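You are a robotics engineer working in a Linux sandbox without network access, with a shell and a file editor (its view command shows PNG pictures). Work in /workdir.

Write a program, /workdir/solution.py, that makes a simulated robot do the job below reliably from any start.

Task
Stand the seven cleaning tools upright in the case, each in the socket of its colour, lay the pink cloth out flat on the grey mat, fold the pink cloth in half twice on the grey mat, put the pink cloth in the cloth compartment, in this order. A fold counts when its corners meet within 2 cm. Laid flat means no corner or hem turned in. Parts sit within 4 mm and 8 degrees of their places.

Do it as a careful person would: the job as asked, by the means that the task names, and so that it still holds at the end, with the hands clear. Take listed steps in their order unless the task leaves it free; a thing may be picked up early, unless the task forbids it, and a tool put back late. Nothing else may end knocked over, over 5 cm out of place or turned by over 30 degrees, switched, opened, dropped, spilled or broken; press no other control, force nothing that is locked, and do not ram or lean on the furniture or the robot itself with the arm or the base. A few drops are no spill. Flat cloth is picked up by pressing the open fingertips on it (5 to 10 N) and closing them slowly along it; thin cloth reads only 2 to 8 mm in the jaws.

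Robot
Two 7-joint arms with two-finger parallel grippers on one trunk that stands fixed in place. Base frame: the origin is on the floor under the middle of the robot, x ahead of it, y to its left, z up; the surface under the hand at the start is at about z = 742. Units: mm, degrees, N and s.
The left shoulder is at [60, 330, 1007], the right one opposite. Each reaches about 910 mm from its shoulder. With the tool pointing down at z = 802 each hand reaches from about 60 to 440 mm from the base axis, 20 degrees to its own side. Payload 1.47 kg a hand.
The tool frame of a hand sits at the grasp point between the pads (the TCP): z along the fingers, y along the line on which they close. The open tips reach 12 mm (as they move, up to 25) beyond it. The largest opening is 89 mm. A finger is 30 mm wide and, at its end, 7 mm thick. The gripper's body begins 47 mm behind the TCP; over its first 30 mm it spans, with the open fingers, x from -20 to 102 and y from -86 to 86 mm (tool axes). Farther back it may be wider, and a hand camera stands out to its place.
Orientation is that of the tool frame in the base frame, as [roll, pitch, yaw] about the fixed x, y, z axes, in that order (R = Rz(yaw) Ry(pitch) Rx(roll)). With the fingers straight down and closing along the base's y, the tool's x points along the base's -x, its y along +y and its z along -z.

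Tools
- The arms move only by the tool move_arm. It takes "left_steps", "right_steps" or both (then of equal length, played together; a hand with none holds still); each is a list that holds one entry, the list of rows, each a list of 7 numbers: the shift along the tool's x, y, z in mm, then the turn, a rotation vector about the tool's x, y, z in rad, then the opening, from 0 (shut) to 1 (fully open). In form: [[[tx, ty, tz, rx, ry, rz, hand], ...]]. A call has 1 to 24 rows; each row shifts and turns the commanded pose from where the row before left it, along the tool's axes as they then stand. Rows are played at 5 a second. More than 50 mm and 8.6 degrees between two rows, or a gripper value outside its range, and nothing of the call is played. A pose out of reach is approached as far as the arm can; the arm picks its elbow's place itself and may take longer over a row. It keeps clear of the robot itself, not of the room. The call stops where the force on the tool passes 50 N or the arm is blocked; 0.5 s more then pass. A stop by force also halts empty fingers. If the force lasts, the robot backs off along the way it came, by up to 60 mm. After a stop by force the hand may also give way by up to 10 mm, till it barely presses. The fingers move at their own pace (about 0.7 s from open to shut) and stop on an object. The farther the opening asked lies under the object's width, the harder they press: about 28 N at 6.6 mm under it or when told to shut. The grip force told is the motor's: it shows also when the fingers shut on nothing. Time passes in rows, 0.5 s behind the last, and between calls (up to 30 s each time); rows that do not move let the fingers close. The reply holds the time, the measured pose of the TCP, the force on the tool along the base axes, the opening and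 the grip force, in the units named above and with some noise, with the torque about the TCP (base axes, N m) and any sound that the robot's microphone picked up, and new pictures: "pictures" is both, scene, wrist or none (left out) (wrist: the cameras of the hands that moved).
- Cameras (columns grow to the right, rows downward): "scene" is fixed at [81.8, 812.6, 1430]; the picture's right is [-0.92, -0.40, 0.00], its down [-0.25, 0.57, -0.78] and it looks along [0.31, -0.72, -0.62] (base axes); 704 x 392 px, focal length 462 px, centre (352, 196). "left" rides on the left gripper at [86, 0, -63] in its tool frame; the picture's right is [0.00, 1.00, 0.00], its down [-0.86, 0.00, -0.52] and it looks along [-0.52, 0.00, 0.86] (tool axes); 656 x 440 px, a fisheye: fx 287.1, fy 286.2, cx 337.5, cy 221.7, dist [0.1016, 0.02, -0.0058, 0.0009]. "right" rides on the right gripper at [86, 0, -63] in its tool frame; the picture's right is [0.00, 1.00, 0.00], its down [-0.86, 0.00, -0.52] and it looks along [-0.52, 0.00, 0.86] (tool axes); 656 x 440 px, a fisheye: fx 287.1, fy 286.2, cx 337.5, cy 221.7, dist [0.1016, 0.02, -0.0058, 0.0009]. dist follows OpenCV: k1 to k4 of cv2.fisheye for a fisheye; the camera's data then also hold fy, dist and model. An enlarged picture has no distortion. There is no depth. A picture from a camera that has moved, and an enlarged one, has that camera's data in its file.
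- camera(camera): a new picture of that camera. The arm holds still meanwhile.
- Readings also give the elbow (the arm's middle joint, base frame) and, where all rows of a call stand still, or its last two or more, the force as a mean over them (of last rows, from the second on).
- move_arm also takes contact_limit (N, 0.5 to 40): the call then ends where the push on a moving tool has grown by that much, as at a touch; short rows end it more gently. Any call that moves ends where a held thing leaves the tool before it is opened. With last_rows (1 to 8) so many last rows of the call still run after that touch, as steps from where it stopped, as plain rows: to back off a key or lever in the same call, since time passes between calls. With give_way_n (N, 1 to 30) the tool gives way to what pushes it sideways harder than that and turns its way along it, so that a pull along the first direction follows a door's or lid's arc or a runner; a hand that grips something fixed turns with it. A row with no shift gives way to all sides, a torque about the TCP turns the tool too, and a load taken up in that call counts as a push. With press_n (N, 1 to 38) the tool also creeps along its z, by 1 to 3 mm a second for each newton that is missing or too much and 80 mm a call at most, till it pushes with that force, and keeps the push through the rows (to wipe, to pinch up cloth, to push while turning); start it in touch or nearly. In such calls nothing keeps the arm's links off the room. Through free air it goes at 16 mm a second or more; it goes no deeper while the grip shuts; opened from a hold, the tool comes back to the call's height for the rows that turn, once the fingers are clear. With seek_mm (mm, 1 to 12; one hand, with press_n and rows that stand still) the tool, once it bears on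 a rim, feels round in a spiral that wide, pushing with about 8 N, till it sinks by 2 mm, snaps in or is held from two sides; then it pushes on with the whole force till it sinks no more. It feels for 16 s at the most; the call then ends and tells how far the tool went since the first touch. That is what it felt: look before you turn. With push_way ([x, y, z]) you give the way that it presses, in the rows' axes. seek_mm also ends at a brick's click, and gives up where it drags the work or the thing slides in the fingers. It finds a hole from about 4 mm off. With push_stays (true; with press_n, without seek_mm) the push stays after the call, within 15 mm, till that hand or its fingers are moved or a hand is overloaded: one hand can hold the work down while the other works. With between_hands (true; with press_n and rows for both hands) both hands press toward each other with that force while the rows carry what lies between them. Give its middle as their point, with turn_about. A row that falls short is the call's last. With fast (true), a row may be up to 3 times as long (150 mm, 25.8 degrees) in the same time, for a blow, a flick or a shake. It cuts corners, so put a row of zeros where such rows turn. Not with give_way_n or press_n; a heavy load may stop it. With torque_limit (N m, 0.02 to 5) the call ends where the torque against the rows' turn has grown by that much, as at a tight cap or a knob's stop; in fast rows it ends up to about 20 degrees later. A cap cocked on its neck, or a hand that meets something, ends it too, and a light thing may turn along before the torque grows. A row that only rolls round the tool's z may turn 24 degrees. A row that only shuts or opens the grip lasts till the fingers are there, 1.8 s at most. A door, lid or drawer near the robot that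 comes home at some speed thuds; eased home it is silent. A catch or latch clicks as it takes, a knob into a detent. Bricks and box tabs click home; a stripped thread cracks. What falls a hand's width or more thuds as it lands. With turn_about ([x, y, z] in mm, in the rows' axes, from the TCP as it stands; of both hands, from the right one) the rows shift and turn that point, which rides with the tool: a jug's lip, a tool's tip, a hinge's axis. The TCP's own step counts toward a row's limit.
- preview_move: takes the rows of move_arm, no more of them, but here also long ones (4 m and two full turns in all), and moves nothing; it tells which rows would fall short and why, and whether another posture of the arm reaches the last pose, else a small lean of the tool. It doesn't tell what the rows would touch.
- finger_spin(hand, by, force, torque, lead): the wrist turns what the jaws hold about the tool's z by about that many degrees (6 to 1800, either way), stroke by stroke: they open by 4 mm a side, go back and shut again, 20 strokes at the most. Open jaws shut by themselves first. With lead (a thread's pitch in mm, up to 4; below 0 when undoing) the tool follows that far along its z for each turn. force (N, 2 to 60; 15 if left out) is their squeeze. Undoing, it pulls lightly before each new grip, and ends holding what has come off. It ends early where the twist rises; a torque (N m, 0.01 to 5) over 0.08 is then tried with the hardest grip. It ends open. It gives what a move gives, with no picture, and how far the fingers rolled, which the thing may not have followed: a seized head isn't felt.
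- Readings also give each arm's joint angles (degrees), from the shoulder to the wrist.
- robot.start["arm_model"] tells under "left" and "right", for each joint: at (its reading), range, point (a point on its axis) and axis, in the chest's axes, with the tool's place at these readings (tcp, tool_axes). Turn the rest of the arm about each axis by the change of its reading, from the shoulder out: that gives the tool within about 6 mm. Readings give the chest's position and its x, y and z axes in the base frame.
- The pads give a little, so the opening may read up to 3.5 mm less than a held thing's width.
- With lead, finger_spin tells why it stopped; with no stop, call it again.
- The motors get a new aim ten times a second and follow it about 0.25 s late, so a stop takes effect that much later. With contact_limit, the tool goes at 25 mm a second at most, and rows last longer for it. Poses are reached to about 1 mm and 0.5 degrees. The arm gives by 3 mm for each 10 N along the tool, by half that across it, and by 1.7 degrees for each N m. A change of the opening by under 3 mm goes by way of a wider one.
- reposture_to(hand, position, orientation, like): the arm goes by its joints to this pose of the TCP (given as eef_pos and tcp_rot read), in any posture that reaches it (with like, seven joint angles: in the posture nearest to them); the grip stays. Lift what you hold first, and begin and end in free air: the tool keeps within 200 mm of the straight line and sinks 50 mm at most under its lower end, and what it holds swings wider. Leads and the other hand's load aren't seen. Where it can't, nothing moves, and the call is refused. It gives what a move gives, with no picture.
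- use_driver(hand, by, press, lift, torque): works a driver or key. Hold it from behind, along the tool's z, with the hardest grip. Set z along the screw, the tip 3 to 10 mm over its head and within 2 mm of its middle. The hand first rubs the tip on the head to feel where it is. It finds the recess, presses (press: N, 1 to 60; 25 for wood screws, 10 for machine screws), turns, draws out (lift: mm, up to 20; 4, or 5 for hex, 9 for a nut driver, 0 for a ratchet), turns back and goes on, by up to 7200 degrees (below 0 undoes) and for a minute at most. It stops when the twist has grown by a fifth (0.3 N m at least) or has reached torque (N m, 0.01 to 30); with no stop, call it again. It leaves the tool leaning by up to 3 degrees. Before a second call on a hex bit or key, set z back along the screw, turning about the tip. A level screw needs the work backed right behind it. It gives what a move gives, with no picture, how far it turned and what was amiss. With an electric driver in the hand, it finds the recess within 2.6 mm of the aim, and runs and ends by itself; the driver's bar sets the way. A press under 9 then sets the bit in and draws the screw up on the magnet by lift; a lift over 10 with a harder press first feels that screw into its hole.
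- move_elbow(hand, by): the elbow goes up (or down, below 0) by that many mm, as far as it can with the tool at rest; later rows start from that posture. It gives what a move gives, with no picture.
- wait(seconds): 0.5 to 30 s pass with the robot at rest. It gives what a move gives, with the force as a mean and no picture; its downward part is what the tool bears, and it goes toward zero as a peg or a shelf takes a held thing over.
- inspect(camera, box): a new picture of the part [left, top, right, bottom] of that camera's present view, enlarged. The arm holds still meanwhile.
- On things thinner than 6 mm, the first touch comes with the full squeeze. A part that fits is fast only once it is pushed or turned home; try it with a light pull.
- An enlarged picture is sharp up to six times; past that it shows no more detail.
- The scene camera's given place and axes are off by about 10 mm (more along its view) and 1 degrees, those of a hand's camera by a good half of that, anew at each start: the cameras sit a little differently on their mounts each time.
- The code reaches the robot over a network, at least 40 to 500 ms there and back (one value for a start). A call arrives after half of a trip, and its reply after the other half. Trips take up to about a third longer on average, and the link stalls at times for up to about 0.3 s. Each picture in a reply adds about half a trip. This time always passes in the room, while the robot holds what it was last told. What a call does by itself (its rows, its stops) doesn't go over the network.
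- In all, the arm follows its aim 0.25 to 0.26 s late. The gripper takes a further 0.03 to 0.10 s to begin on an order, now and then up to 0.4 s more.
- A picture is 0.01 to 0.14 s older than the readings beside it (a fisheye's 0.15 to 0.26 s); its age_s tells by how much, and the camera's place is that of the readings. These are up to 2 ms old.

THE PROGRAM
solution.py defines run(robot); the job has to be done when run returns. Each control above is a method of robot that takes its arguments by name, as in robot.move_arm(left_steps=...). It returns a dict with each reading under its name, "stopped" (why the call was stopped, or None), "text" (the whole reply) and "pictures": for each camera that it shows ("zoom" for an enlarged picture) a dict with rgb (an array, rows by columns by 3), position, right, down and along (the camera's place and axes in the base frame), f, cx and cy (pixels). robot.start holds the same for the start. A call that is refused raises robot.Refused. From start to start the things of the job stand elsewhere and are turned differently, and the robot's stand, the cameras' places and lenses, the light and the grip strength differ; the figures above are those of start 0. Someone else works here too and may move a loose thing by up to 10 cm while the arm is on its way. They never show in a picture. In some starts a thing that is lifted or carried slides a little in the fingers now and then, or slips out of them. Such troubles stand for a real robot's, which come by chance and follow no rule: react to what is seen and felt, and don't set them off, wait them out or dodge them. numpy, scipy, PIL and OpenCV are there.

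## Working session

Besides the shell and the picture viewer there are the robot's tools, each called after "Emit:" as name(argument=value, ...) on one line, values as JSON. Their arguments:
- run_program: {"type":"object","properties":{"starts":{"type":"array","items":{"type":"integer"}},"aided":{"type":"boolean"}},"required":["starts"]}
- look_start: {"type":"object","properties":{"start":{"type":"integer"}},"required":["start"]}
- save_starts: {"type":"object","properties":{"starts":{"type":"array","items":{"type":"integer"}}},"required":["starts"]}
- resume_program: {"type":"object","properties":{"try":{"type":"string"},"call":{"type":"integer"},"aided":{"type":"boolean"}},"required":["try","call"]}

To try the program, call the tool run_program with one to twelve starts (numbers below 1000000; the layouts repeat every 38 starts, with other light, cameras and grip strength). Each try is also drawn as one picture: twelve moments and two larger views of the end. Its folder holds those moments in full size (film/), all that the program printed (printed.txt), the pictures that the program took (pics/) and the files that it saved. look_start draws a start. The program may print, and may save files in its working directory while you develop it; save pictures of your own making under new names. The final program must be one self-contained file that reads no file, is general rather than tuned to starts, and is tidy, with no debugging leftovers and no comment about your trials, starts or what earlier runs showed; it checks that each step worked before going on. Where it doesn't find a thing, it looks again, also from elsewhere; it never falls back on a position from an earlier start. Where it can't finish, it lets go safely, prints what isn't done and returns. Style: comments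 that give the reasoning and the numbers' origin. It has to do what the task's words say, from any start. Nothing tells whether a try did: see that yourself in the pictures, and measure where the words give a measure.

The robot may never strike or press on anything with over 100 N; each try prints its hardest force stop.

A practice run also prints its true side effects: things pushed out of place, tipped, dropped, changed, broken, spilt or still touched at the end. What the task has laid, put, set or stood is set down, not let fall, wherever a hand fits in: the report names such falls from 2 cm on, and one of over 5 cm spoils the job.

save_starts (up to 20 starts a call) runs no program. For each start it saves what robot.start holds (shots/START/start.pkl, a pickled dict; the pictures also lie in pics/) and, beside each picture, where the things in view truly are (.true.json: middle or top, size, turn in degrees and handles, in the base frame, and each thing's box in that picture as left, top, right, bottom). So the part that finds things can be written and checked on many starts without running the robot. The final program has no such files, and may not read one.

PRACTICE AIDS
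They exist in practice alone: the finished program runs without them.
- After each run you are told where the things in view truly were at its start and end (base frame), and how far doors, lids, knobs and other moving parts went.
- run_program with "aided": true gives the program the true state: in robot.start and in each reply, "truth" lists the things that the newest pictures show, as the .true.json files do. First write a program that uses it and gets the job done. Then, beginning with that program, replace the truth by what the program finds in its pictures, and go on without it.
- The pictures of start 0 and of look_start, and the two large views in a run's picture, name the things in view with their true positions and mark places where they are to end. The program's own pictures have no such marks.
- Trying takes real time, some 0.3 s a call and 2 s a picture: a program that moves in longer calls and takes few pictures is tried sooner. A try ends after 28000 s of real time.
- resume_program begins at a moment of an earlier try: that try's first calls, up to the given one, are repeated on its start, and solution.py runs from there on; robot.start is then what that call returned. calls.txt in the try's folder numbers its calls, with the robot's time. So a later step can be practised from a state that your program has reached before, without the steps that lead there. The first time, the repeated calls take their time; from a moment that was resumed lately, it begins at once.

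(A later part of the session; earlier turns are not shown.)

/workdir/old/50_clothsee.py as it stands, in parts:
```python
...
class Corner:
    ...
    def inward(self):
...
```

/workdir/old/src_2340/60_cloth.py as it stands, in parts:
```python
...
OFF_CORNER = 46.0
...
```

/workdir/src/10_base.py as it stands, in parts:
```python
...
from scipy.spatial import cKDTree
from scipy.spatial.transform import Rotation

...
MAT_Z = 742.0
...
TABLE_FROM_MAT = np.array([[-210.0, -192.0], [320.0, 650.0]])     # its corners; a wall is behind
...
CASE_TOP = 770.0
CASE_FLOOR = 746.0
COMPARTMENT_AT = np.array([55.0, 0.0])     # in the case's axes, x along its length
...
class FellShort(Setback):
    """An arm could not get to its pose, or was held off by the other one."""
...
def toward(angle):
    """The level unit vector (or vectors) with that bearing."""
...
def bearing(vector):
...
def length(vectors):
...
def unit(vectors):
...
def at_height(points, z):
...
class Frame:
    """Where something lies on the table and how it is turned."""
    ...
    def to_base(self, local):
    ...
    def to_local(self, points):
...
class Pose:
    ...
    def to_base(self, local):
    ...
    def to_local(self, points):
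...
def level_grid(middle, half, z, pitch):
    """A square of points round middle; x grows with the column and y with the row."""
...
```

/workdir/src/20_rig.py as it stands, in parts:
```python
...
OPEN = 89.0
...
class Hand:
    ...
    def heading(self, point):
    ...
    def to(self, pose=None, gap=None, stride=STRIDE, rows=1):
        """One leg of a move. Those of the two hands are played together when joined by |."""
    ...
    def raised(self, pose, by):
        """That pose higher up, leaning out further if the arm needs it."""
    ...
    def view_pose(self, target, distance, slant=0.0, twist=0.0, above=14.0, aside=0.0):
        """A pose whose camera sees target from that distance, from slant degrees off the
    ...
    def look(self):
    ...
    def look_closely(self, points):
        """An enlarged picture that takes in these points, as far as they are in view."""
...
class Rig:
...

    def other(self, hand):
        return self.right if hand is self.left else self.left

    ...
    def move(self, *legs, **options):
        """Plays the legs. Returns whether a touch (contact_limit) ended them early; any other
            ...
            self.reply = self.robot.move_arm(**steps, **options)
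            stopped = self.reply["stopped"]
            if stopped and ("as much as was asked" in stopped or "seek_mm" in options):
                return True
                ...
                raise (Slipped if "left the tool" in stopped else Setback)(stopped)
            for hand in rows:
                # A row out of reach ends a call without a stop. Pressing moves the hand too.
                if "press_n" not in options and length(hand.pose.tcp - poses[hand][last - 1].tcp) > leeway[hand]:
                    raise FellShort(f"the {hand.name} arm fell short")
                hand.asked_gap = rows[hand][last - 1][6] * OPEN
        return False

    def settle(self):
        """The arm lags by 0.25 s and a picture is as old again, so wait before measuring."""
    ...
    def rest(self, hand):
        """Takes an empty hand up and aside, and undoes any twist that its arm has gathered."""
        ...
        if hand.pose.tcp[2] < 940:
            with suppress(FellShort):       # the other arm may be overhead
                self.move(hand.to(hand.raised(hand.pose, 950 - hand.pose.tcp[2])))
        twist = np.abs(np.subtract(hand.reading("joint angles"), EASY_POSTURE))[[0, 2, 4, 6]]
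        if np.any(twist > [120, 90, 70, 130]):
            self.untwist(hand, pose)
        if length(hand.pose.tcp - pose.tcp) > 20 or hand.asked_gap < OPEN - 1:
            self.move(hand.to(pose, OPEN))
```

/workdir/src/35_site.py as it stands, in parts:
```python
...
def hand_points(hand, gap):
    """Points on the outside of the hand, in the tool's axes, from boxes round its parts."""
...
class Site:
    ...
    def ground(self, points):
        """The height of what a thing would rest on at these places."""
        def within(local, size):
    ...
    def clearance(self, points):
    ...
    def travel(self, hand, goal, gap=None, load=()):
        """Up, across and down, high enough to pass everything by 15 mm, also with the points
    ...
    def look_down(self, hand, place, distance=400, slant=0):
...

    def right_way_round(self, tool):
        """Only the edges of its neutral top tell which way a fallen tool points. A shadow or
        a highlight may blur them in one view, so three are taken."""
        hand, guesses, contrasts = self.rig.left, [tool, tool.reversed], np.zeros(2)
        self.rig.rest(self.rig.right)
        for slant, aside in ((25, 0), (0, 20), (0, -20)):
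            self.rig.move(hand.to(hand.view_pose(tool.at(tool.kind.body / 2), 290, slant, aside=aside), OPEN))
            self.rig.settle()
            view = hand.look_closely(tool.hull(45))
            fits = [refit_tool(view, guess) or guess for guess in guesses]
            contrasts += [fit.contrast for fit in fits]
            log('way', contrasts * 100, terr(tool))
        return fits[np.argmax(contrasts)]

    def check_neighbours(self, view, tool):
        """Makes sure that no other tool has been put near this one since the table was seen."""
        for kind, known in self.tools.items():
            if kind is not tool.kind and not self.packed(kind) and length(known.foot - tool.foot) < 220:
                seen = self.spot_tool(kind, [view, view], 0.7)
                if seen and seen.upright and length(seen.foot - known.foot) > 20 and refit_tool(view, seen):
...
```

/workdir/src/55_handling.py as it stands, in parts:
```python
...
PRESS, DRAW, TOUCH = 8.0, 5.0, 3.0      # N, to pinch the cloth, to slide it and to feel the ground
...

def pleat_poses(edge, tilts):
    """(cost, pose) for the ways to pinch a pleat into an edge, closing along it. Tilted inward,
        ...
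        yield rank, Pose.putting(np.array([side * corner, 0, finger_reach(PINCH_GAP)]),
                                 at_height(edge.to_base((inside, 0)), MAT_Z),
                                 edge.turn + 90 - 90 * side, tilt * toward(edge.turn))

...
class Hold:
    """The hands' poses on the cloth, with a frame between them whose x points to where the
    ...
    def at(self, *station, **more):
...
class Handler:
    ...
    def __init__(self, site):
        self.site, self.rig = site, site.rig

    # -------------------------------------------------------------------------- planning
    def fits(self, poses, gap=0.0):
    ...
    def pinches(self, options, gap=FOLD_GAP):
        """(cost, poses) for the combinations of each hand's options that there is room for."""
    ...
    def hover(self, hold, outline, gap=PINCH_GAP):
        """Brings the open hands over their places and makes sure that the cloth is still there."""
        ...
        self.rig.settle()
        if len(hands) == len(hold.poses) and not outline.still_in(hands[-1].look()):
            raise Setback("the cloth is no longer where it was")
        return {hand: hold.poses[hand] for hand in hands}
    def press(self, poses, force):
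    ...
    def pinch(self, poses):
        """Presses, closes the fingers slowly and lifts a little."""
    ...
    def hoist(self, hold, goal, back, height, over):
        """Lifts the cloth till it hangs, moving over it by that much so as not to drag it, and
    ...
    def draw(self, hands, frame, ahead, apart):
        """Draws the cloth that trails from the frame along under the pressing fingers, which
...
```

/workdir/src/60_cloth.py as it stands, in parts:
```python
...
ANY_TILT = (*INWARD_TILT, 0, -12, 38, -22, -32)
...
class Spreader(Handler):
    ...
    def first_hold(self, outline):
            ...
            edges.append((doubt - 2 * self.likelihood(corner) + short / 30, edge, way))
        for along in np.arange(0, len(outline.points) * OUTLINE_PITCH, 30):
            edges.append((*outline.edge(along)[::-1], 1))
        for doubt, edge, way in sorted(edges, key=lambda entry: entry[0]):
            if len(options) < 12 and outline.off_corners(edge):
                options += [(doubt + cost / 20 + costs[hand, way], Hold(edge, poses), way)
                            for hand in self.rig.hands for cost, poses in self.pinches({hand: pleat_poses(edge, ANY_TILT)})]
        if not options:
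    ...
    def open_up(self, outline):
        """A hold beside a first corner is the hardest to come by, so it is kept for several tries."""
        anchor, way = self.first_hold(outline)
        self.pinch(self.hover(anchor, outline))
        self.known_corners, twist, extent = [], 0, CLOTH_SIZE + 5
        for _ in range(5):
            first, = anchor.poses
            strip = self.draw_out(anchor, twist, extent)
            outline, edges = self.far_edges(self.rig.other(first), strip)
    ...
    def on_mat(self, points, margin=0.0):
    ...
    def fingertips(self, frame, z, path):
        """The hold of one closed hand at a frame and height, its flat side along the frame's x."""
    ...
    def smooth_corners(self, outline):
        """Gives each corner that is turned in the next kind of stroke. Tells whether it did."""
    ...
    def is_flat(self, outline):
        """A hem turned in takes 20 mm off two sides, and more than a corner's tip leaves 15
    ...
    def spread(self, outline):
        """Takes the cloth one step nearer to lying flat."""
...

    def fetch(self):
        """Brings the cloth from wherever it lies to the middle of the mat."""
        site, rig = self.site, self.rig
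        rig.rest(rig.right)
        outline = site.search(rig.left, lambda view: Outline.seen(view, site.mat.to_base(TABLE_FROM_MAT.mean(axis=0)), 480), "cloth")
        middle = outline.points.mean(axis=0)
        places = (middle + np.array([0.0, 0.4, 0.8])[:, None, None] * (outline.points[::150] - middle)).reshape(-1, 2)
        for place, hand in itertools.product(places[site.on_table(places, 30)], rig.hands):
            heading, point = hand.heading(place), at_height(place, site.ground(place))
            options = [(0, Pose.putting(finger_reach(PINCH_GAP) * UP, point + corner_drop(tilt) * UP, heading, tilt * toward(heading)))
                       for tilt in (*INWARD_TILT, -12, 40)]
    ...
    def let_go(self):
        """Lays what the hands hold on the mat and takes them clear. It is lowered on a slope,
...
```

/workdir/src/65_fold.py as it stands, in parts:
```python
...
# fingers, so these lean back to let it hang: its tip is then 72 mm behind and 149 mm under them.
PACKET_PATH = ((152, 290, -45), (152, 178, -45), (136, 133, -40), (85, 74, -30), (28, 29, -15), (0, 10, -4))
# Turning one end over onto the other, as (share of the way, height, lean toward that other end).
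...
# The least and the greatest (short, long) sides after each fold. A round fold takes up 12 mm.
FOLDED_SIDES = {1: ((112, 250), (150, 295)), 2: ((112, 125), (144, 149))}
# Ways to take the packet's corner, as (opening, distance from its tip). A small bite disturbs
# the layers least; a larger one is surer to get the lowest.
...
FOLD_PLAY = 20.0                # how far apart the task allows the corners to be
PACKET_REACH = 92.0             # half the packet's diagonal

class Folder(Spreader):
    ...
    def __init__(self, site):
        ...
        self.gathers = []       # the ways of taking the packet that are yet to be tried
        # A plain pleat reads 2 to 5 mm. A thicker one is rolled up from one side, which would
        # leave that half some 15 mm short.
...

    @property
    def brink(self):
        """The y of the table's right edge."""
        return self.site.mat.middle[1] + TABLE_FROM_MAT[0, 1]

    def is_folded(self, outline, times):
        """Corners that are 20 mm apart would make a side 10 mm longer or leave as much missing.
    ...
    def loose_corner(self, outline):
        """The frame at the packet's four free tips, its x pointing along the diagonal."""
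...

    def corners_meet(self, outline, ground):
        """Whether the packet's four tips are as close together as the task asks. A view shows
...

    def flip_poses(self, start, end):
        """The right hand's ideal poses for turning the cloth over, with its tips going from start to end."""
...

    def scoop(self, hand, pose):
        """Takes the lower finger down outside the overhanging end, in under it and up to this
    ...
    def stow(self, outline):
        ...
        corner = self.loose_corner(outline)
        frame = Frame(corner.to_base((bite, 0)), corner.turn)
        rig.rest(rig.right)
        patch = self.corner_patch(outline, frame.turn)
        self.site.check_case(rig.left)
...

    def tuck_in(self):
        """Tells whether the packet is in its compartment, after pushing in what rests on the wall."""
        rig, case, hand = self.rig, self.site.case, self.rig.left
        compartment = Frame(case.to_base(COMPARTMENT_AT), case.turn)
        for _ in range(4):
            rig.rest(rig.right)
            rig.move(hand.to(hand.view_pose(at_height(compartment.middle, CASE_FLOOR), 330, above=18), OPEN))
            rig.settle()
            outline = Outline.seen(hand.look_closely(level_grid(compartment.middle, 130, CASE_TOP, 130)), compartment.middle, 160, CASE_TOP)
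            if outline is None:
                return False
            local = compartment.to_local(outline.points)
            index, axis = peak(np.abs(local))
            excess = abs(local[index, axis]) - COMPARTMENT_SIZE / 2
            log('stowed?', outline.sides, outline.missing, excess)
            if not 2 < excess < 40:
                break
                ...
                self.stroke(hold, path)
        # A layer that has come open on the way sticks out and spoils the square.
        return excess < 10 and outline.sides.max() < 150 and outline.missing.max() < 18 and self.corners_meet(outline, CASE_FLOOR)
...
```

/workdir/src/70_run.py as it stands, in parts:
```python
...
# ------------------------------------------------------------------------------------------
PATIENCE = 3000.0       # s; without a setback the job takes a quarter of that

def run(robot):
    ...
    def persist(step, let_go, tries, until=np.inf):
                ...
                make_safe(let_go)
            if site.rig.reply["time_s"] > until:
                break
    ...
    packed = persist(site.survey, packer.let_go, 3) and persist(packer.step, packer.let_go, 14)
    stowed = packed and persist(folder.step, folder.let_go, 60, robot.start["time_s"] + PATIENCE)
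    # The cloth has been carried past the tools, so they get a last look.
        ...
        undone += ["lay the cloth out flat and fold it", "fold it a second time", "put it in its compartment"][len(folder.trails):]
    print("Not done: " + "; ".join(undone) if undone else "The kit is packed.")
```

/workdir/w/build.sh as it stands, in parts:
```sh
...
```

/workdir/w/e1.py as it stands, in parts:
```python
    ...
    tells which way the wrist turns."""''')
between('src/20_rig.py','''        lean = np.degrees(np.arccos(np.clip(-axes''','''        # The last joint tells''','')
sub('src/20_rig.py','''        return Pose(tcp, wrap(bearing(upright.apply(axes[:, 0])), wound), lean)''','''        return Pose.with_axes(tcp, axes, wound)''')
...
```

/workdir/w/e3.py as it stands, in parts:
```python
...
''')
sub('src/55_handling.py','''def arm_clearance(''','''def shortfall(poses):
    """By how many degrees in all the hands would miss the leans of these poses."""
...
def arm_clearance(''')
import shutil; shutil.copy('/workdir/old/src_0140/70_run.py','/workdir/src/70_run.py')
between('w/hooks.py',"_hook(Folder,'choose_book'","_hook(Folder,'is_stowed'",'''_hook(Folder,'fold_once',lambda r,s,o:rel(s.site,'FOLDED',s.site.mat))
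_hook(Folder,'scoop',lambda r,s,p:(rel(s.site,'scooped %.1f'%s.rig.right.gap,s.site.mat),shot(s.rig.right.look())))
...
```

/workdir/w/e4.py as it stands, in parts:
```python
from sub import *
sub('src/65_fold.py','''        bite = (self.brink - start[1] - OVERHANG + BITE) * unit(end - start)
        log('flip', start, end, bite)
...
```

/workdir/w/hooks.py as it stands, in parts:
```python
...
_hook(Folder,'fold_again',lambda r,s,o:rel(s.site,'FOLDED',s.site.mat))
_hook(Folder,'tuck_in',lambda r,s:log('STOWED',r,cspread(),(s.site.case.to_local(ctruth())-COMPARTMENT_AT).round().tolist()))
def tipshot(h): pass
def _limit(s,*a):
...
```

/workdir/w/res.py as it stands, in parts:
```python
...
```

```bash
cd /workdir; cat > w/rounds.py <<'E'
import sys,re,glob
for d in sorted(sum([glob.glob(f'/workdir/runs/{a}*') for a in sys.argv[1:]],[])):
    out=[];last=''
    for l in open(d+'/log.txt'):
        t=l.split('] ',1)[-1].strip(); w=t.split(); tm=l.split(']')[0].split()[-1] if l.startswith('[') else ''
        if not w or w[0]=='.': continue
        if w[0]=='pinched':
            try: c=[float(x) for x in re.search(r'\[(.*)\]',t)[1].split()]; out.append('%s%s/%d'%(w[1],w[2],(c[0]**2+c[1]**2+(c[2]-22)**2)**.5))
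            except Exception: pass
        if w[0]=='far': out.append('far%d'%float(w[1]))
        if w[0]=='again': out.append('+')
        if w[0]=='end' and last!='end': out.append('E')
        if w[0]=='taut': out.append('T%d'%float(w[2]))
        if w[0]=='PRINT': out.append('<%s %s>'%(tm,t[6:].replace('Setback: ','')[:50]))
        if w[0]=='flat?': out.append('=%d'%(100*float(w[1])))
        if w[0]=='ear' and last!='ear': out.append('ear')
        if w[0]=='fold': out.append('FOLD@'+tm)
        if w[0]=='FOLDED': out.append('F'+w[2])
        if w[0]=='TIPS': out.append('t%d'%float(w[2]))
        if w[0]=='square': out.append('SQ')
        if w[0]=='STOWED': out.append('S%s:%s@%s\n     '%(w[1][0],(re.findall(r'\d+',t.split(']')[0]) or ['?'])[-1],tm))
        if w[0] in('TIME','Traceback','HOOKFAIL'): out.append(w[0])
        last=w[0]
    print(d.split('/')[-1].replace('start',''),' '.join(out).rstrip())
E
python3 w/rounds.py 100_start305 100_start306 100_start309 100_start31[0-3] | cut -c1-520; grep -n "class Outline" -A12 src/50_clothsee.py | head -14; grep -n "def edge" -A32 src/50_clothsee.py | cut -d- -f2-; grep -n "def hems" -A22 src/50_clothsee.py | cut -d- -f2-
```

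```text
100_305 =28 r3.4/38 far206 l1.5/80 + far243 r2.5/26 T281 r2.4/29 T182 =66 =78 =90 =94 =91 =95 =97 E l2.9/28 r2.3/39 T240 =87 =102 =101 FOLD@792s l2.5/90 r3.3/105 F25 F33 t19 t26 =26 r9.6/94 far196 l3.0/52 + far239 r3.2/38 T230 r3.9/55 T201 =31 r2.4/32 far258 l3.1/24 T247 l3.2/29 + far282 l3.6/30 T282 l2.7/44 T216 =56 TIME
100_306 =30 r2.5/35 far280 l2.7/28 T297 l2.7/15 T235 =87 =102 =102 FOLD@536s l3.6/108 r3.1/106 F6 F11 t8 t12 t6 l4.2/16 t5 <746s FORCED [2, 3, 5, 5, 7, 9]> SF:9@746s
      l3.6/71 =23 r2.6/24 far288 l2.3/28 T302 l9.9/35 T177 =72 =92 =94 =93 =93 =97 =99 ear =99 ear =99 ear =99 E l2.5/28 r2.5/26 T251 =89 =103 =102 ear =102 TIME
100_309 =28 r2.2/17 far293 l2.0/35 T294 l2.5/29 T228 =80 =82 =81 =103 FOLD@610s l3.2/109 r3.4/108 F11 F16 t14 t13 t11 l3.2/24 <788s a corner of the cloth stayed on the mat> =22 r2.4/93 far187 l2.4/41 + far149 r3.1/91 + far174 l4.3/44 + far152 r3.7/32 + far286 l2.9/35 T292 l2.2/22 T238 =88 =102 FOLD@1181s l3.1/106 r10.8/109 F0 =83 =102 FOLD@1257s l3.0/106 r2.3/107 F15 F15 t8 t8 t9 l4.1/23 t30 SF:31@1507s
      l6.8/77 =18 TIME
100_310 <92s the green gel pot is no longer where it was> =25 r3.2/22 far269 l2.5/24 T282 l2.8/31 T227 =72 =99 =102 FOLD@548s l3.3/101 r3.1/105 F18 F25 t8 t21 =24 r9.8/22 far296 l2.8/34 T305 l2.5/35 T243 =85 =102 ear =102 FOLD@873s l2.8/103 r3.9/101 F14 F27 =26 r9.9/22 far298 l2.9/21 T298 l3.3/38 T206 =74 =83 =86 =86 E l3.2/38 r2.3/24 T234 =76 =101 ear =101 ear =101 ear =101 FOLD@1390s l3.0/105 r2.5/95 F19 F26 t16 t10 t24 =25 TIME
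100_311 =33 r2.7/24 far284 l2.7/40 T294 l2.4/32 T225 =88 =102 =102 FOLD@542s l3.1/108 r3.2/106 F10 F12 t6 t8 t12 l3.4/27 t20 SF:31@756s
      l10.8/53 =24 r2.0/87 <851s the cloth hangs bunched up> =26 r3.4/27 far253 l3.3/27 T286 l2.9/38 T226 =82 =102 =102 FOLD@1081s l2.2/107 r2.1/108 F4 F5 t6 t9 t5 l4.0/23 t7 t10 t10 ST:13@1305s
      <1332s The kit is packed.>
100_312 =28 r2.6/36 far278 l2.4/39 T294 + far282 l2.6/43 T293 + far280 l2.2/28 T292 + far283 l2.5/31 T285 l2.9/18 T232 =77 =101 =102 FOLD@772s l2.9/104 r2.5/103 F10 F22 t22 =26 l5.5/36 far231 r1.9/65 T220 r2.4/29 T247 =34 E r2.0/41 far175 l9.1/22 + far205 r2.0/42 + far252 l8.5/40 T263 l3.2/23 T170 =47 l8.0/34 TIME
100_313 =26 r2.7/33 far259 l2.6/25 T287 + far282 l3.6/14 T282 + far278 l3.4/17 T280 l2.4/14 T216 =82 =96 =99 FOLD@635s l3.3/103 r3.8/105 F11 F15 t6 t13 t11 l6.0/15 t12 t16 t14 <847s FORCED [6, 12, 17, 42, 43, 53]> SF:53@847s
      l3.0/51 =24 r2.4/71 far156 l4.8/24 + far260 r2.9/31 T306 r2.7/43 T229 =70 =75 =80 E r2.4/27 far288 l2.4/27 T315 l2.3/23 T236 =82 =100 TIME
63:class Outline:
64-    """The cloth's outline, anticlockwise, as it falls on the level z that the cloth lies on."""
65-
66-    def __init__(self, points, z=MAT_Z):
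67-        self.points, self.z = points, z
68-        self.heights = np.zeros(len(points))
69-        self.share = cv2.contourArea(points.astype(np.float32)) / CLOTH_SIZE ** 2
70-        self.middle = (points.min(axis=0) + points.max(axis=0)) / 2
71-
72-    @classmethod
73-    def seen(cls, view, middle, half, z=MAT_Z):
74-        """The outline of the largest pink patch within half of middle, or None."""
75-        pitch = max(OUTLINE_PITCH, half / 600)
156:    def edge(self, along):
        """The frame at a point of the outline whose x points inward, and how unfit the edge is
        there to be pinched: 0 where it is straight and on the ground, 1 where that is doubtful."""
        piece = self._stretch(along, -22, 22)
        frame = Frame(piece[22:-22].mean(axis=0), bearing(piece[-1] - piece[0]) + 90)
        return frame, np.ptp(frame.to_local(piece)[:, 0]) / 10 + self.heights[self._indices(along, -22, 22)].mean() / 12

    def off_corners(self, edge):
        return all(length(corner.at - edge.middle) > OFF_CORNER - 8 for corner in self.corners if corner.promise > 0.4)

    def hems(self):
        """Each pair of corners that a whole, fairly straight hem could join, in the outline's order."""
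        for first, second in itertools.permutations(self.corners, 2):
            way = (second.along - first.along) % (len(self.points) * OUTLINE_PITCH)
            chord = length(second.at - first.at)
            if chord > CLOTH_SIZE - 25 and way < min(chord + 15, CLOTH_SIZE + 25):
                yield first, second

    @cached_property
    def quad(self):
        """The four corners, anticlockwise, in which lines along the sides of a flat or folded
        cloth meet."""
        box = cv2.boxPoints(cv2.minAreaRect(self.points.astype(np.float32)))
        quad = box[np.argsort([bearing(point - box.mean(axis=0)) for point in box])].astype(float)
        for _ in range(2):
            normals, distances = [], []
            for start, end in zip(quad, np.roll(quad, -1, axis=0)):
                side = Frame((start + end) / 2, bearing(end - start))
                along, inward = side.to_local(self.points).T
                near = (np.abs(along) < 0.4 * length(end - start)) & (inward < side.to_local(self.middle)[1] / 2)
                slope, offset = np.polyfit(along[near], inward[near], 1) if near.sum() > 20 else (0, 0)
                normals.append(toward(side.turn + np.degrees(np.arctan(slope)) + 90))
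                distances.append(normals[-1] @ side.to_base((0, offset)))
166:    def hems(self):
        """Each pair of corners that a whole, fairly straight hem could join, in the outline's order."""
        for first, second in itertools.permutations(self.corners, 2):
            way = (second.along - first.along) % (len(self.points) * OUTLINE_PITCH)
            chord = length(second.at - first.at)
            if chord > CLOTH_SIZE - 25 and way < min(chord + 15, CLOTH_SIZE + 25):
                yield first, second

    @cached_property
    def quad(self):
        """The four corners, anticlockwise, in which lines along the sides of a flat or folded
        cloth meet."""
        box = cv2.boxPoints(cv2.minAreaRect(self.points.astype(np.float32)))
        quad = box[np.argsort([bearing(point - box.mean(axis=0)) for point in box])].astype(float)
        for _ in range(2):
            normals, distances = [], []
            for start, end in zip(quad, np.roll(quad, -1, axis=0)):
                side = Frame((start + end) / 2, bearing(end - start))
                along, inward = side.to_local(self.points).T
                near = (np.abs(along) < 0.4 * length(end - start)) & (inward < side.to_local(self.middle)[1] / 2)
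                slope, offset = np.polyfit(along[near], inward[near], 1) if near.sum() > 20 else (0, 0)
                normals.append(toward(side.turn + np.degrees(np.arctan(slope)) + 90))
                distances.append(normals[-1] @ side.to_base((0, offset)))
```

```bash
cd /workdir; F=""; for s in 306 309 311 313; do n=$(grep -A400 STOWED runs/100_start$s/log.txt | grep "outline area" | head -2 | tail -1 | sed 's/^\[\([0-9]*\).*/\1/'); F="$F runs/100_start$s/o$(printf %04d $n).png"; done; for s in 305 312 310; do n=$(grep -A400 TIPS runs/100_start$s/log.txt | grep "outline area" | head -1 | sed 's/^\[\([0-9]*\).*/\1/'); F="$F runs/100_start$s/o$(printf %04d $n).png"; done; n=$(grep -A400 "stayed" runs/100_start309/log.txt | grep "outline area" | head -2 | tail -1| sed 's/^\[\([0-9]*\).*/\1/'); F="$F runs/100_start309/o$(printf %04d $n).png"; python3 w/mont.py 4 400 $F; grep -A12 stayed runs/100_start309/log.txt | grep -E "folded|outline" | cut -c1-200
```

```text
[436 800s] outline area 0.22 open 0.22 top 770.0 truth [[395, -93, 761], [409, -88, 743], [403, -93, 743], [404, -92, 747]]
[436 800s] folded? 2 [134.9 140.4 111.8 134.8] [4.7 4.2 2.9 1.3]
[440 804s] outline area 0.22 open 0.22 top 770.0 truth [[395, -93, 761], [409, -88, 743], [403, -93, 743], [404, -92, 747]]
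```

View /workdir/w/a.png

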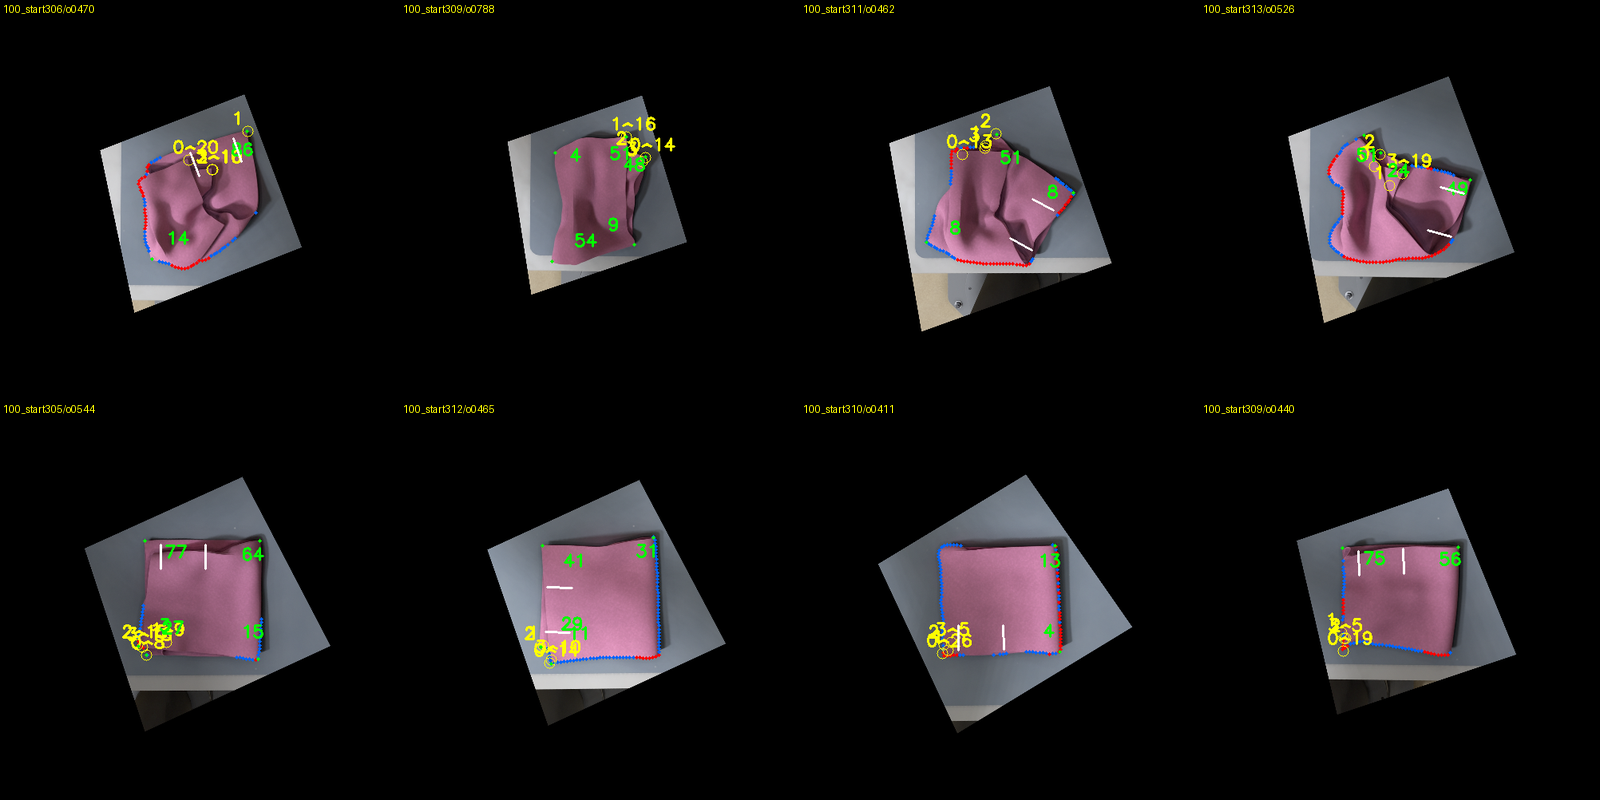

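```bash
cd /workdir; cp -r src old/src_1020; cat > w/ed.py <<'E'
import sys; sys.path.insert(0,'w')
from sub import sub, between
import re
def cut(path,a,b,new):
    s=open(path).read(); i=s.index(a); j=s.index(b,i) if b else len(s); open(path,'w').write(s[:i]+new+s[j:])
# ---- rig
sub('src/20_rig.py','''            stopped = self.reply["stopped"]
''','''            for hand in rows:
                hand.asked_gap = rows[hand][last - 1][6] * OPEN
            stopped = self.reply["stopped"]
''')
sub('src/20_rig.py','''                    raise FellShort(f"the {hand.name} arm fell short")
                hand.asked_gap = rows[hand][last - 1][6] * OPEN
''','''                    raise FellShort(f"the {hand.name} arm fell short")
''')
sub('src/20_rig.py','''            with suppress(FellShort):       # the other arm may be overhead
                self.move(hand.to(hand.raised(hand.pose, 950 - hand.pose.tcp[2])))
''','''            try:
                self.move(hand.to(hand.raised(hand.pose, 950 - hand.pose.tcp[2])))
            except FellShort:       # the other arm is overhead, so it first draws out from under it
                with suppress(FellShort):
                    self.move(hand.to(hand.pose + at_height(-150 * toward(hand.heading(hand.tip)), 0), stride=25))
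''')
sub('src/20_rig.py','''    def other(self, hand):''','''    @property
    def elapsed(self):
        return self.reply["time_s"] - self.robot.start["time_s"]

    def other(self, hand):''')
# ---- fallen tools
cut('src/35_site.py','    def right_way_round','    def check_neighbours','''    def right_way_round(self, tool):
        """Only the edges of its neutral top tell which way a fallen tool points. A shadow or
        a highlight may blur them in one view, so three are taken."""
        hand, fits, contrasts = self.rig.left, [tool, tool.reversed], np.zeros(2)
        self.rig.rest(self.rig.right)
        for slant, aside in ((25, 0), (0, 20), (0, -20)):
            self.rig.move(hand.to(hand.view_pose(tool.at(tool.kind.body / 2), 290, slant, aside=aside), OPEN))
            self.rig.settle()
            view = hand.look_closely(tool.hull(45))
            fits = [refit_tool(view, fit) or replace(fit, contrast=0) for fit in fits]
            # Even the wrong way round, a fit finds the body, and so gives the other one a better start.
            fits = [max(fit, refit_tool(view, other.reversed) or fit, key=lambda each: each.contrast)
                    for fit, other in (fits, fits[::-1])]
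            contrasts += [fit.contrast for fit in fits]
            log('way', contrasts * 100, terr(fits[np.argmax(contrasts)]))
        self.tools[tool.kind] = fits[np.argmax(contrasts)]
        return self.tools[tool.kind]

''')
# ---- handling
sub('src/55_handling.py','def pleat_poses(edge, tilts):','def pleat_poses(edge, tilts, ground=MAT_Z):')
sub('src/55_handling.py','at_height(edge.to_base((inside, 0)), MAT_Z),','at_height(edge.to_base((inside, 0)), ground),')
sub('src/55_handling.py','''        self.site, self.rig = site, site.rig
''','''        self.site, self.rig = site, site.rig
        self.missed_at = np.zeros(2)    # where the cloth last seemed to be gone from
''')
sub('src/55_handling.py','''        if len(hands) == len(hold.poses) and not outline.still_in(hands[-1].look()):
            raise''','''        # If a new look has found it just where it was missed, it only looks different from here.
        confirmed = length(outline.middle - self.missed_at) < 5
        if len(hands) == len(hold.poses) and not (confirmed or outline.still_in(hands[-1].look())):
            self.missed_at = outline.middle
            raise''')
# ---- spreading
sub('src/60_cloth.py','''        for along in np.arange(0, len(outline.points) * OUTLINE_PITCH, 30):
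''','''        # The tips of a folded cloth stand too high to pass for corners by their looks.
        for known, way in itertools.product(self.known_corners, (1, -1)):
            distances = length(outline.points - known)
            edge, doubt = outline.edge(np.argmin(distances) * OUTLINE_PITCH + way * OFF_CORNER)
            edges += [(doubt - 3, edge, way)] if distances.min() < 30 else []
        for along in np.arange(0, len(outline.points) * OUTLINE_PITCH, 30):
''')
sub('src/60_cloth.py','''                options += [(doubt + cost / 20 + costs[hand, way], Hold(edge, poses), way)
                            for hand in self.rig.hands for cost, poses in self.pinches({hand: pleat_poses(edge, ANY_TILT)})]''',
'''                options += [(doubt + cost / 20 + costs[hand, way], Hold(edge, poses), way) for hand in self.rig.hands
                            for cost, poses in self.pinches({hand: pleat_poses(edge, ANY_TILT, self.site.ground(edge.middle))})]''')
sub('src/60_cloth.py','''        self.pinch(self.hover(anchor, outline))
        self.known_corners, twist''','''        self.pinch(self.hover(anchor, outline))
        if not self.on_mat(outline.middle):     # hanging at full length, it has to clear the tools
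            (hand,), start, end = anchor.poses, anchor.frame, self.site.mat.middle
            self.hoist(anchor, Frame(end, start.turn + hand.heading(end) - hand.heading(start.middle)), 0, 460, over=60)
        self.known_corners, twist''')
cut('src/60_cloth.py','    def fetch','        middle = outline.points.mean','''    def fetch(self):
        """Brings the cloth to the mat from wherever it lies, by a corner if it can."""
        site, rig = self.site, self.rig
        rig.rest(rig.right)
        outline = site.search(rig.left, lambda view: Outline.seen(view, site.mat.to_base(TABLE_FROM_MAT.mean(axis=0)), 480), "cloth")
        view = site.look_down(rig.left, outline.middle, 350)
        outline = Outline.seen(view, outline.middle, 240, site.ground(outline.middle) + 4) or outline
        with suppress(Astray):
            return self.open_up(outline)
''')
# ---- folding
F='src/65_fold.py'
sub(F,'(85, 74, -30), (28, 29, -15), (0, 10, -4))','(85, 74, -30), (28, 29, -15), (0, 10, -4))')
sub(F,'2: ((112, 125), (144, 149))','2: ((106, 120), (144, 149))')
cut(F,"# Ways to take the packet's corner",'PACKET_REACH','''# Ways to take the packet's corner, as (opening, distance from its lowest tip). A small bite
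# disturbs the layers least; a larger one is surer to get them all.
GATHERS = ((66, 9.5), (70, 13), (76, 16), (84, 20))
FOLD_PLAY = 19.0                # the task allows 20 mm between the corners, and the views err by one
REFOLD_TIME = 4500.0            # s; time for some eight rounds of spreading and folding
''')
sub(F,'''        # A plain pleat reads''','''        self.flawed = False     # whether a packet had to be put up with whose corners don't meet
        # A plain pleat reads''')
cut(F,'    def corners_meet','    def flip_poses','''    def tip_views(self, corner, ground):
        """The tips of the packet's layers, the top one last, and the line of sight to them: first
        from above, then from each side that nothing stands in the way of."""
        site, hand = self.site, self.rig.left
        grid = at_height(corner.to_base(level_grid(np.array([20, 0]), 50, 0, TIP_PITCH)[..., :2]), ground + 6)
        tip, *_ = hems = at_height(corner.to_base([(0, 0), (30, 30), (30, -30)]), ground + 6)
        self.rig.rest(self.rig.right)
        for angle, side in ((0, 0), (36, 55), (36, -55)):
            slant, aside = angle * toward(corner.turn + side - hand.heading(tip))
            pose = hand.view_pose(tip, 300, slant, aside=aside)
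            sights = np.linspace(hems, pose.to_base(hand.camera_at), 60).reshape(-1, 3)
            if angle and (site.clearance(sights) < 2 or site.clearance(pose.to_base(hand_points(hand, OPEN))) < 30):
                continue
            site.travel(hand, pose, OPEN)
            self.rig.settle()
            view = hand.look_closely(grid[::100, ::100])
            log('TIPS', side, pdist(np.cross(corner_tips(view, grid), unit(view.position - tip))).max(initial=0), tiplog(view, hand, corner, ground))
            yield corner_tips(view, grid), unit(view.position - tip)

    def corners_meet(self, corner, ground):
        """Each view shows only what lies across its line of sight, so all of them have to agree."""
        return all(0 < pdist(np.cross(*view)).max(initial=0) + (len(view[0]) > 1) <= FOLD_PLAY + 1 for view in self.tip_views(corner, ground))

    def square_up(self, outline, corner, ground):
        """Where the folds have rolled, the layers lie fanned out like cards. Drawing the top one
        back over the others undoes that. Tells whether there was such a fan."""
        tips = next(self.tip_views(corner, ground))[0][:, :2]
        fan = max(tips[-1] - tips, key=length)
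        if not 12 < length(fan) < 35 or fan @ toward(corner.turn) < 5:
            return False
        log('square', fan)
        frame, way = Frame(tips[-1] + 35 * toward(corner.turn), bearing(fan)), length(fan) - 3
        hold = self.fingertips(frame, ground + 5, ((0, 0), (-way, 0)))
        self.press(self.hover(hold, outline, 0), DRAW)
        self.draw(hold.poses, frame, way, 0)
        return True

    def will_do(self, outline, ground):
        """Whether to keep this packet. As long as there is time, its corners have to meet."""
        corner = self.loose_corner(outline)
        self.known_corners = [corner.middle]
        # A layer that has come open sticks out and spoils the square.
        if outline.sides.max() < 158 and outline.missing.max() < 19:
            with suppress(NoRoom):
                if self.corners_meet(corner, ground) or self.square_up(outline, corner, ground) and self.corners_meet(corner, ground):
                    return True
        self.flawed = self.rig.elapsed > REFOLD_TIME
        return self.flawed

''')
sub(F,'return all(0 < pdist(np.cross(*view)).max(initial=0) + (len(view[0]) > 1) <= FOLD_PLAY + 1 for view in self.tip_views(corner, ground))',
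 'return all(len(tips) > 1 and pdist(np.cross(tips, sight)).max() <= FOLD_PLAY for tips, sight in self.tip_views(corner, ground))')
sub(F,'def scoop(self, hand, pose):','def scoop(self, hand, pose):')
sub(F,'''        frame = Frame(corner.to_base((bite, 0)), corner.turn)
        rig.rest(rig.right)
''','''        inward, aside = corner.to_local(next(self.tip_views(corner, MAT_Z))[0]).T
        # The lowest tip is mostly the outermost. Where the top one hides it, it lies some 4 mm within.
        lowest = inward.min() + 4 * (inward[-1] - inward.min() < 2)
        frame = Frame(corner.to_base((lowest + bite, (aside.min() + aside.max()) / 2)), corner.turn)
''')
cut(F,'    def tuck_in','            local = compartment.to_local','''    def tuck_in(self):
        """The packet's outline if it is in its compartment, after pushing in what rests on the wall."""
        rig, case, hand = self.rig, self.site.case, self.rig.left
        compartment = Frame(case.to_base(COMPARTMENT_AT), case.turn)
        for pushes_left in (3, 2, 1, 0):
            rig.rest(rig.right)
            rig.move(hand.to(hand.view_pose(at_height(compartment.middle, CASE_FLOOR), 330, above=18), OPEN))
            rig.settle()
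            view = hand.look_closely(level_grid(compartment.middle, 130, CASE_TOP, 130))
            outline = Outline.seen(view, compartment.middle, 160, CASE_TOP)
            if outline is None:
                return None
''')
sub(F,'if not 2 < excess < 40:','if not (pushes_left and 2 < excess < 40):')
cut(F,'        # A layer that has come open on the way',None,'''        return Outline.seen(view, compartment.middle, 160, CASE_FLOOR + 6) if excess < 10 else None

    def step(self):
        """Looks at the cloth and does what comes next. Tells whether the job was finished already.
        A fold that has come out badly is spread out again."""
        if any(map(self.holding, self.rig.hands)):
            self.let_go()
        try:
            outline = self.look()
            # A corner that has been gathered before stands up, but was found good by then.
            if self.is_folded(outline, 2) and (len(self.gathers) < len(GATHERS) or self.will_do(outline, MAT_Z)):
                self.stow(outline)
            elif self.is_folded(outline, 1):
                self.fold_again(outline)
            elif not self.is_flat(outline):
                self.trails = []
                self.spread(outline)
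            elif not self.smooth_corners(outline):
                self.fold_once(outline)
        except Astray:
            outline = len(self.trails) == 2 and self.tuck_in()
            if outline and self.will_do(outline, CASE_FLOOR):
                log('STOWED', True, cspread())
                return True
            log('STOWED', False, cspread())
            self.trails = []
            self.fetch()
        return False


''')
R='src/70_run.py'
sub(R,'PATIENCE = 3000.0       # s; without a setback the job takes a quarter of that','PATIENCE = REFOLD_TIME + 900        # s; without a setback the whole job takes 800')
sub(R,'if site.rig.reply["time_s"] > until:','if site.rig.elapsed > until:')
sub(R,'60, robot.start["time_s"] + PATIENCE)','200, PATIENCE)')
sub(R,'''    print("Not done''','''    elif folder.flawed:
        undone.append("bring the folded cloth's corners within 2 cm of each other")
    print("Not done''')
sub('w/hooks.py',"_hook(Folder,'tuck_in',lambda r,s:log('STOWED',r,cspread(),(s.site.case.to_local(ctruth())-COMPARTMENT_AT).round().tolist()))\n","_hook(Folder,'square_up',lambda r,s,o,c,g:r and rel(s.site,'squared',c))\n_pre(Folder,'square_up',lambda s,o,c,g:rel(s.site,'unsquared',c))\n")
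E
python3 w/ed.py; grep -n "^from scipy\|^import" src/10_base.py; sed -i 's/^from scipy.spatial.transform import Rotation/from scipy.spatial.distance import pdist\n&/' src/10_base.py; cat w/t31.py; cat w/t8.py | head -60
```

```text
7:import itertools
12:import cv2
13:import numpy as np
14:from scipy.ndimage import gaussian_filter1d, map_coordinates, maximum_filter1d
15:from scipy.optimize import least_squares
16:from scipy.spatial import cKDTree
17:from scipy.spatial.transform import Rotation
from t8 import *
import sol
from multiprocessing import Pool
def go(s):
    site=dry(s); f=Folder(site); out=[]; rig=site.rig
    sol.log=lambda *a: None; sol.tiplog=lambda *a: ''
    sol.Outline.still_in=lambda *a: True; sol.Hand.look=lambda *a: None
    class V: position=np.zeros(3)
    N=[]
    sol.Hand.look_closely=lambda *a: N.append(1) or V
    sol.corner_tips=lambda *a: np.zeros((2,3))
    o=poly(site.case.to_base(COMPARTMENT_AT+rectangle(-65,65,65)))
    site.search=lambda *a:o
    P=f.pinch
    def p2(poses): out.append([(h.name,int(length(p.lean))) for h,p in poses.items()]); P(poses)
    f.pinch=p2
    try:
        for t in (45,-45,135,-135):
            N.clear(); f.trails=[site.case.turn+t+135,site.case.turn+t-135]; f.corners_meet(o,CASE_FLOOR); out.append(len(N))
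        for t in (0,180):
            N.clear(); f.trails=[t,90]; f.corners_meet(poly(site.mat.to_base(rectangle(-65,65,65))),MAT_Z); out.append(len(N))
        f.fetch()
    except Setback as e: out.append('SETBACK %s'%e)
    return s,site.case.middle.round(),round(site.case.turn),out
with Pool(6) as p:
    for l in p.map(go,range(38)): print(*l)
# dry run of the cloth motions with a kinematic fake robot
from t4 import *
class Dry:
    def __init__(s,start): s.start=start; s.r=dict(start); s.n=0
    def move_arm(s,**k):
        for h,side in (('left',1),('right',-1)):
            for row in k.get(h+'_steps',[[]])[0][:4 if k.get('contact_limit')==2 else 99]:
                assert length(np.array(row[:3]))<50.01 and np.degrees(length(np.array(row[3:6])))<8.61,row
                R=Rotation.from_euler('xyz',s.r[h+'_tcp_rot'],degrees=True)
                s.r[h+'_eef_pos']=s.r[h+'_eef_pos']+R.apply(row[:3]); s.r[h+'_tcp_rot']=(R*Rotation.from_rotvec(row[3:6])).as_euler('xyz',degrees=True); s.r[h+'_finger_gap']=max(2.4,89*row[6]); s.r[h+'_joint angles']=EASY_POSTURE
        s.n+=len(next(iter(k.values()))[0])*.2+.5
        s.r['stopped']='as much as was asked' if k.get('contact_limit')==2 else None; return s.r
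    def __getattr__(s,n): return lambda **k: s.r
def dry(s):
    site=fake(s); site.tools={k:site.socket(k) for k in KINDS}; site.rig.robot=Dry(site.rig.robot.start)
    for h in site.rig.hands: site.rig.rest(h)
    return site
def poly(P): return Outline(np.concatenate([np.linspace(a,b,int(length(b-a)*2),endpoint=False) for a,b in zip(P,np.roll(P,-1,0))]))
if __name__=='__main__':
  for s in (0,1,11,16):
    site=dry(s); f=Folder(site); M=site.mat.to_base
    outs=iter([poly(M([(-60,-60),(60,-60),(60,60),(-60,60)])),poly(M([(-165,140),(40,-125),(140,-115),(130,-20)])),poly(M([(-140,140),(-140,-140),(140,-140),(140,140)]))])
    f.look=lambda *a: next(outs); import sol; sol.log=print; t=time.time()
    f.spread(); print(s,site.rig.robot.n,time.time()-t)
```

```bash
cd /workdir; cat > w/e.py <<'E'
def run(robot):
    site=resumed(robot,*cfg(robot)); f=Folder(site); rig=site.rig; hand=rig.left; case=site.case
    try:
        o=f.look(); f.trails=[180,90]; f.gathers=list(GATHERS); layers(site,'start',f.loose_corner(o))
        f.stow(o); o=f.tuck_in(); c=f.loose_corner(o); layers(site,'stowed',c); log('ST',o.sides,o.missing)
        if not f.square_up(o,c,CASE_FLOOR):
            fr=Frame(c.to_base((35,0)),c.turn+135); hold=f.fingertips(fr,CASE_FLOOR+5,((0,0),(-15,0)))
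            f.press(f.hover(hold,o,0),DRAW); f.draw(hold.poses,fr,14,0); layers(site,'fanned',c)
            o=f.tuck_in(); c=f.loose_corner(o); layers(site,'fanned',c); f.square_up(o,c,CASE_FLOOR)
        layers(site,'squared',c); log('ST',f.will_do(o,CASE_FLOOR))
        def stop(*a): raise TimeoutError
        _pre(Folder,'draw_out',lambda s,*a:stage(site,'high',[h for h in rig.hands if s.holding(h)],True))
        f.open_strip=stop; f.fetch()
    except Exception:
        log(traceback.format_exc())
E
w/build.sh dev w/cfgs.py w/res.py w/hooks.py w/e.py; cat > w/t41.py <<'E'
from t8 import *
import sol
from multiprocessing import Pool
def go(s):
    out=[]
    for t in (45,-45,135,-135):
        site=dry(s); f=Folder(site); rig=site.rig
        sol.log=lambda *a: None
        sol.Outline.still_in=lambda *a: True; sol.Hand.look=lambda *a: None
        o=poly(site.case.to_base(COMPARTMENT_AT+rectangle(-67,67,67)))
        site.search=lambda *a:o; sol.Outline.seen=lambda *a:o
        P=f.pinch
        f.known_corners=[site.case.to_base(COMPARTMENT_AT+95*toward(t))]; K=f.known_corners[0]
        def p2(poses): out.append(' '.join('%s%d/%d'%(h.name[0],length(p.lean),length(p.to_base(TIP)[:2]-K)) for h,p in poses.items())); P(poses)
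        f.pinch=p2
        def stop(*a): raise TimeoutError
        f.far_edges=stop
        try: f.fetch(); out.append('OLD')
        except TimeoutError: pass
        except Setback as e: out.append('SETBACK %s'%e)
    return s,site.case.middle.round(),round(site.case.turn),*out
with Pool(6) as p:
    for l in p.map(go,range(38)): print(*l)
E
cd w; timeout 500 python3 t41.py
```

```text
0 [540. 179.] 2 l11/50 r12/51 r11/50 r12/50
1 [655. 244.] -17 l12/46 l12/51 l11/51 r28/50
2 [669. 285.] 95 l12/51 l11/46 l12/51 l12/51
3 [673. 315.] 13 l12/50 l0/47 l12/51 l12/51
4 [718. 302.] 44 l12/47 l22/46 l12/51 l12/51
5 [719. 250.] 79 l12/51 l22/46 l12/51 l12/51
6 [642. 361.] -20 l12/50 l12/51 l12/51 l12/51
7 [618. 244.] -94 r12/51 r11/50 l12/51 r20/50
8 [660. 287.] -88 l12/51 r28/50 l0/47 l11/51
9 [580. 220.] -75 l12/51 r12/50 l12/51 r12/50
10 [681. 278.] -108 l11/51 r20/50 l0/47 l11/51
11 [751. 428.] -96 l11/51 l12/51 l12/46 l12/51
12 [613. 196.] -111 r12/51 r12/50 l12/51 r11/50
13 [453. 232.] 76 l12/51 l12/51 r12/50 r12/51
14 [667. 318.] -40 l0/47 l12/51 l12/51 l12/51
15 [663. 305.] -24 l12/46 l12/51 l12/51 l12/51
16 [709. 109.] 101 l12/51 l0/47 l12/51 SETBACK the left hand can't reach [ 758. -280. 1118.] l0/47
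17 [672. 317.] -41 l12/46 l12/51 l12/51 l12/51 SETBACK the left hand can't reach [ 672. -355. 1118.]
18 [525. 218.] 71 l12/51 l0/47 r12/50 r12/51
19 [659. 352.] 119 l12/51 l12/51 l12/51 l12/51
20 [595. 301.] -83 l12/51 r20/50 l12/51 r20/50
21 [642. 218.] 31 l11/51 l0/47 l12/51 l11/51
22 [748. 220.] 12 l32/46 l12/122 l11/51 l12/51
23 [567. 224.] -90 r12/46 r12/50 l12/51 r12/50
24 [729. 246.] -18 l21/46 l22/46 l12/50 l12/51
25 [766. 273.] -172 l12/51 l12/51 l12/51 l11/46
26 [681. 327.] 34 l0/47 l12/47 l12/51 l12/51
27 [733. 371.] 97 l12/51 l12/46 l12/51 l12/51
28 [621. 272.] -159 r20/50 r12/50 l12/51 l12/47
29 [651. 286.] 17 l11/50 l11/51 l11/51 l12/51
30 [619. 340.] 16 l12/47 l12/51 l12/51 l12/51
31 [666. 407.] 91 l12/90 l12/143 l12/51 l12/51
32 [593. 320.] 94 l11/51 l11/51 l12/51 l11/51
33 [617. 152.] 3 l12/50 l12/51 l12/51 r12/50
34 [567. 186.] 16 l12/51 l12/51 r12/50 r20/50
35 [667. 300.] 176 r27/50 l11/51 l12/51 l12/46
36 [648. 271.] -99 l12/51 r11/50 l11/51 l12/51
37 [642. 238.] -113 r12/51 r12/50 l12/51 l12/51
```

Emit:
resume_program(try="087_start72", call=366, aided=true)

```text
start 72: the program ran to its end; ended at 779 s after 113 calls; force stops 0; side effects: kit cloth is still touched; picture: runs/102_start72/film.png
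truly, at the start (base frame, mm): black kit case middle [567.0, 186.0, 755.0], turned 16.0 degrees; blue screen spray middle [555.0, 417.0, 788.0], turned -69.0 degrees; red air duster middle [351.0, 394.0, 792.0], turned -154.0 degrees; purple dropper bottle middle [362.0, 148.0, 779.0], turned -159.0 degrees; yellow keyboard brush middle [411.0, 353.0, 783.0], turned -110.0 degrees; green gel pot middle [448.0, 433.0, 768.0], turned 152.0 degrees; orange swab tube middle [311.0, 117.0, 782.0], turned -117.0 degrees; teal lens pen middle [321.0, 239.0, 778.0], turned 50.0 degrees; pink cloth middle [526.0, -103.0, 762.0], its own corners [[477.0, -30.0, 753.0], [516.0, -92.0, 743.0], [469.0, -133.0, 754.0], [602.0, -35.0, 743.0]], 26% lying open; grey mat top [510.0, -155.0, 742.0], turned -90.0 degrees; cloth compartment top [619.0, 201.0, 746.0], turned 16.0 degrees
truly, at the end (base frame, mm): black kit case middle [567.0, 186.0, 755.0], turned 16.0 degrees; blue screen spray middle [433.0, 211.0, 794.0], turned -97.0 degrees; red air duster middle [449.0, 151.0, 798.0], turned 148.0 degrees; purple dropper bottle middle [467.0, 91.0, 785.0], turned -179.0 degrees; yellow keyboard brush middle [482.0, 232.0, 789.0], turned 177.0 degrees; green gel pot middle [493.0, 188.0, 774.0], turned 119.0 degrees; orange swab tube middle [508.0, 143.0, 788.0], turned -135.0 degrees; teal lens pen middle [519.0, 100.0, 784.0], turned 44.0 degrees; pink cloth middle [571.0, -295.0, 839.0], its own corners [[622.0, -326.0, 874.0], [626.0, -250.0, 743.0], [616.0, -340.0, 845.0], [611.0, -335.0, 853.0]], 12% lying open; grey mat top [510.0, -155.0, 742.0], turned -90.0 degrees; cloth compartment top [619.0, 201.0, 746.0], turned 16.0 degrees; light switch rocker middle [836.0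, -330.0, 1143.0], turned to 7.0 degrees (shut -7.0, open 7.0)
truly, parts that move: light switch rocker turns from -7 (shut) to 7 (open) degrees: 7 at the start, 7 to 7 on the way, 7 at the end
```

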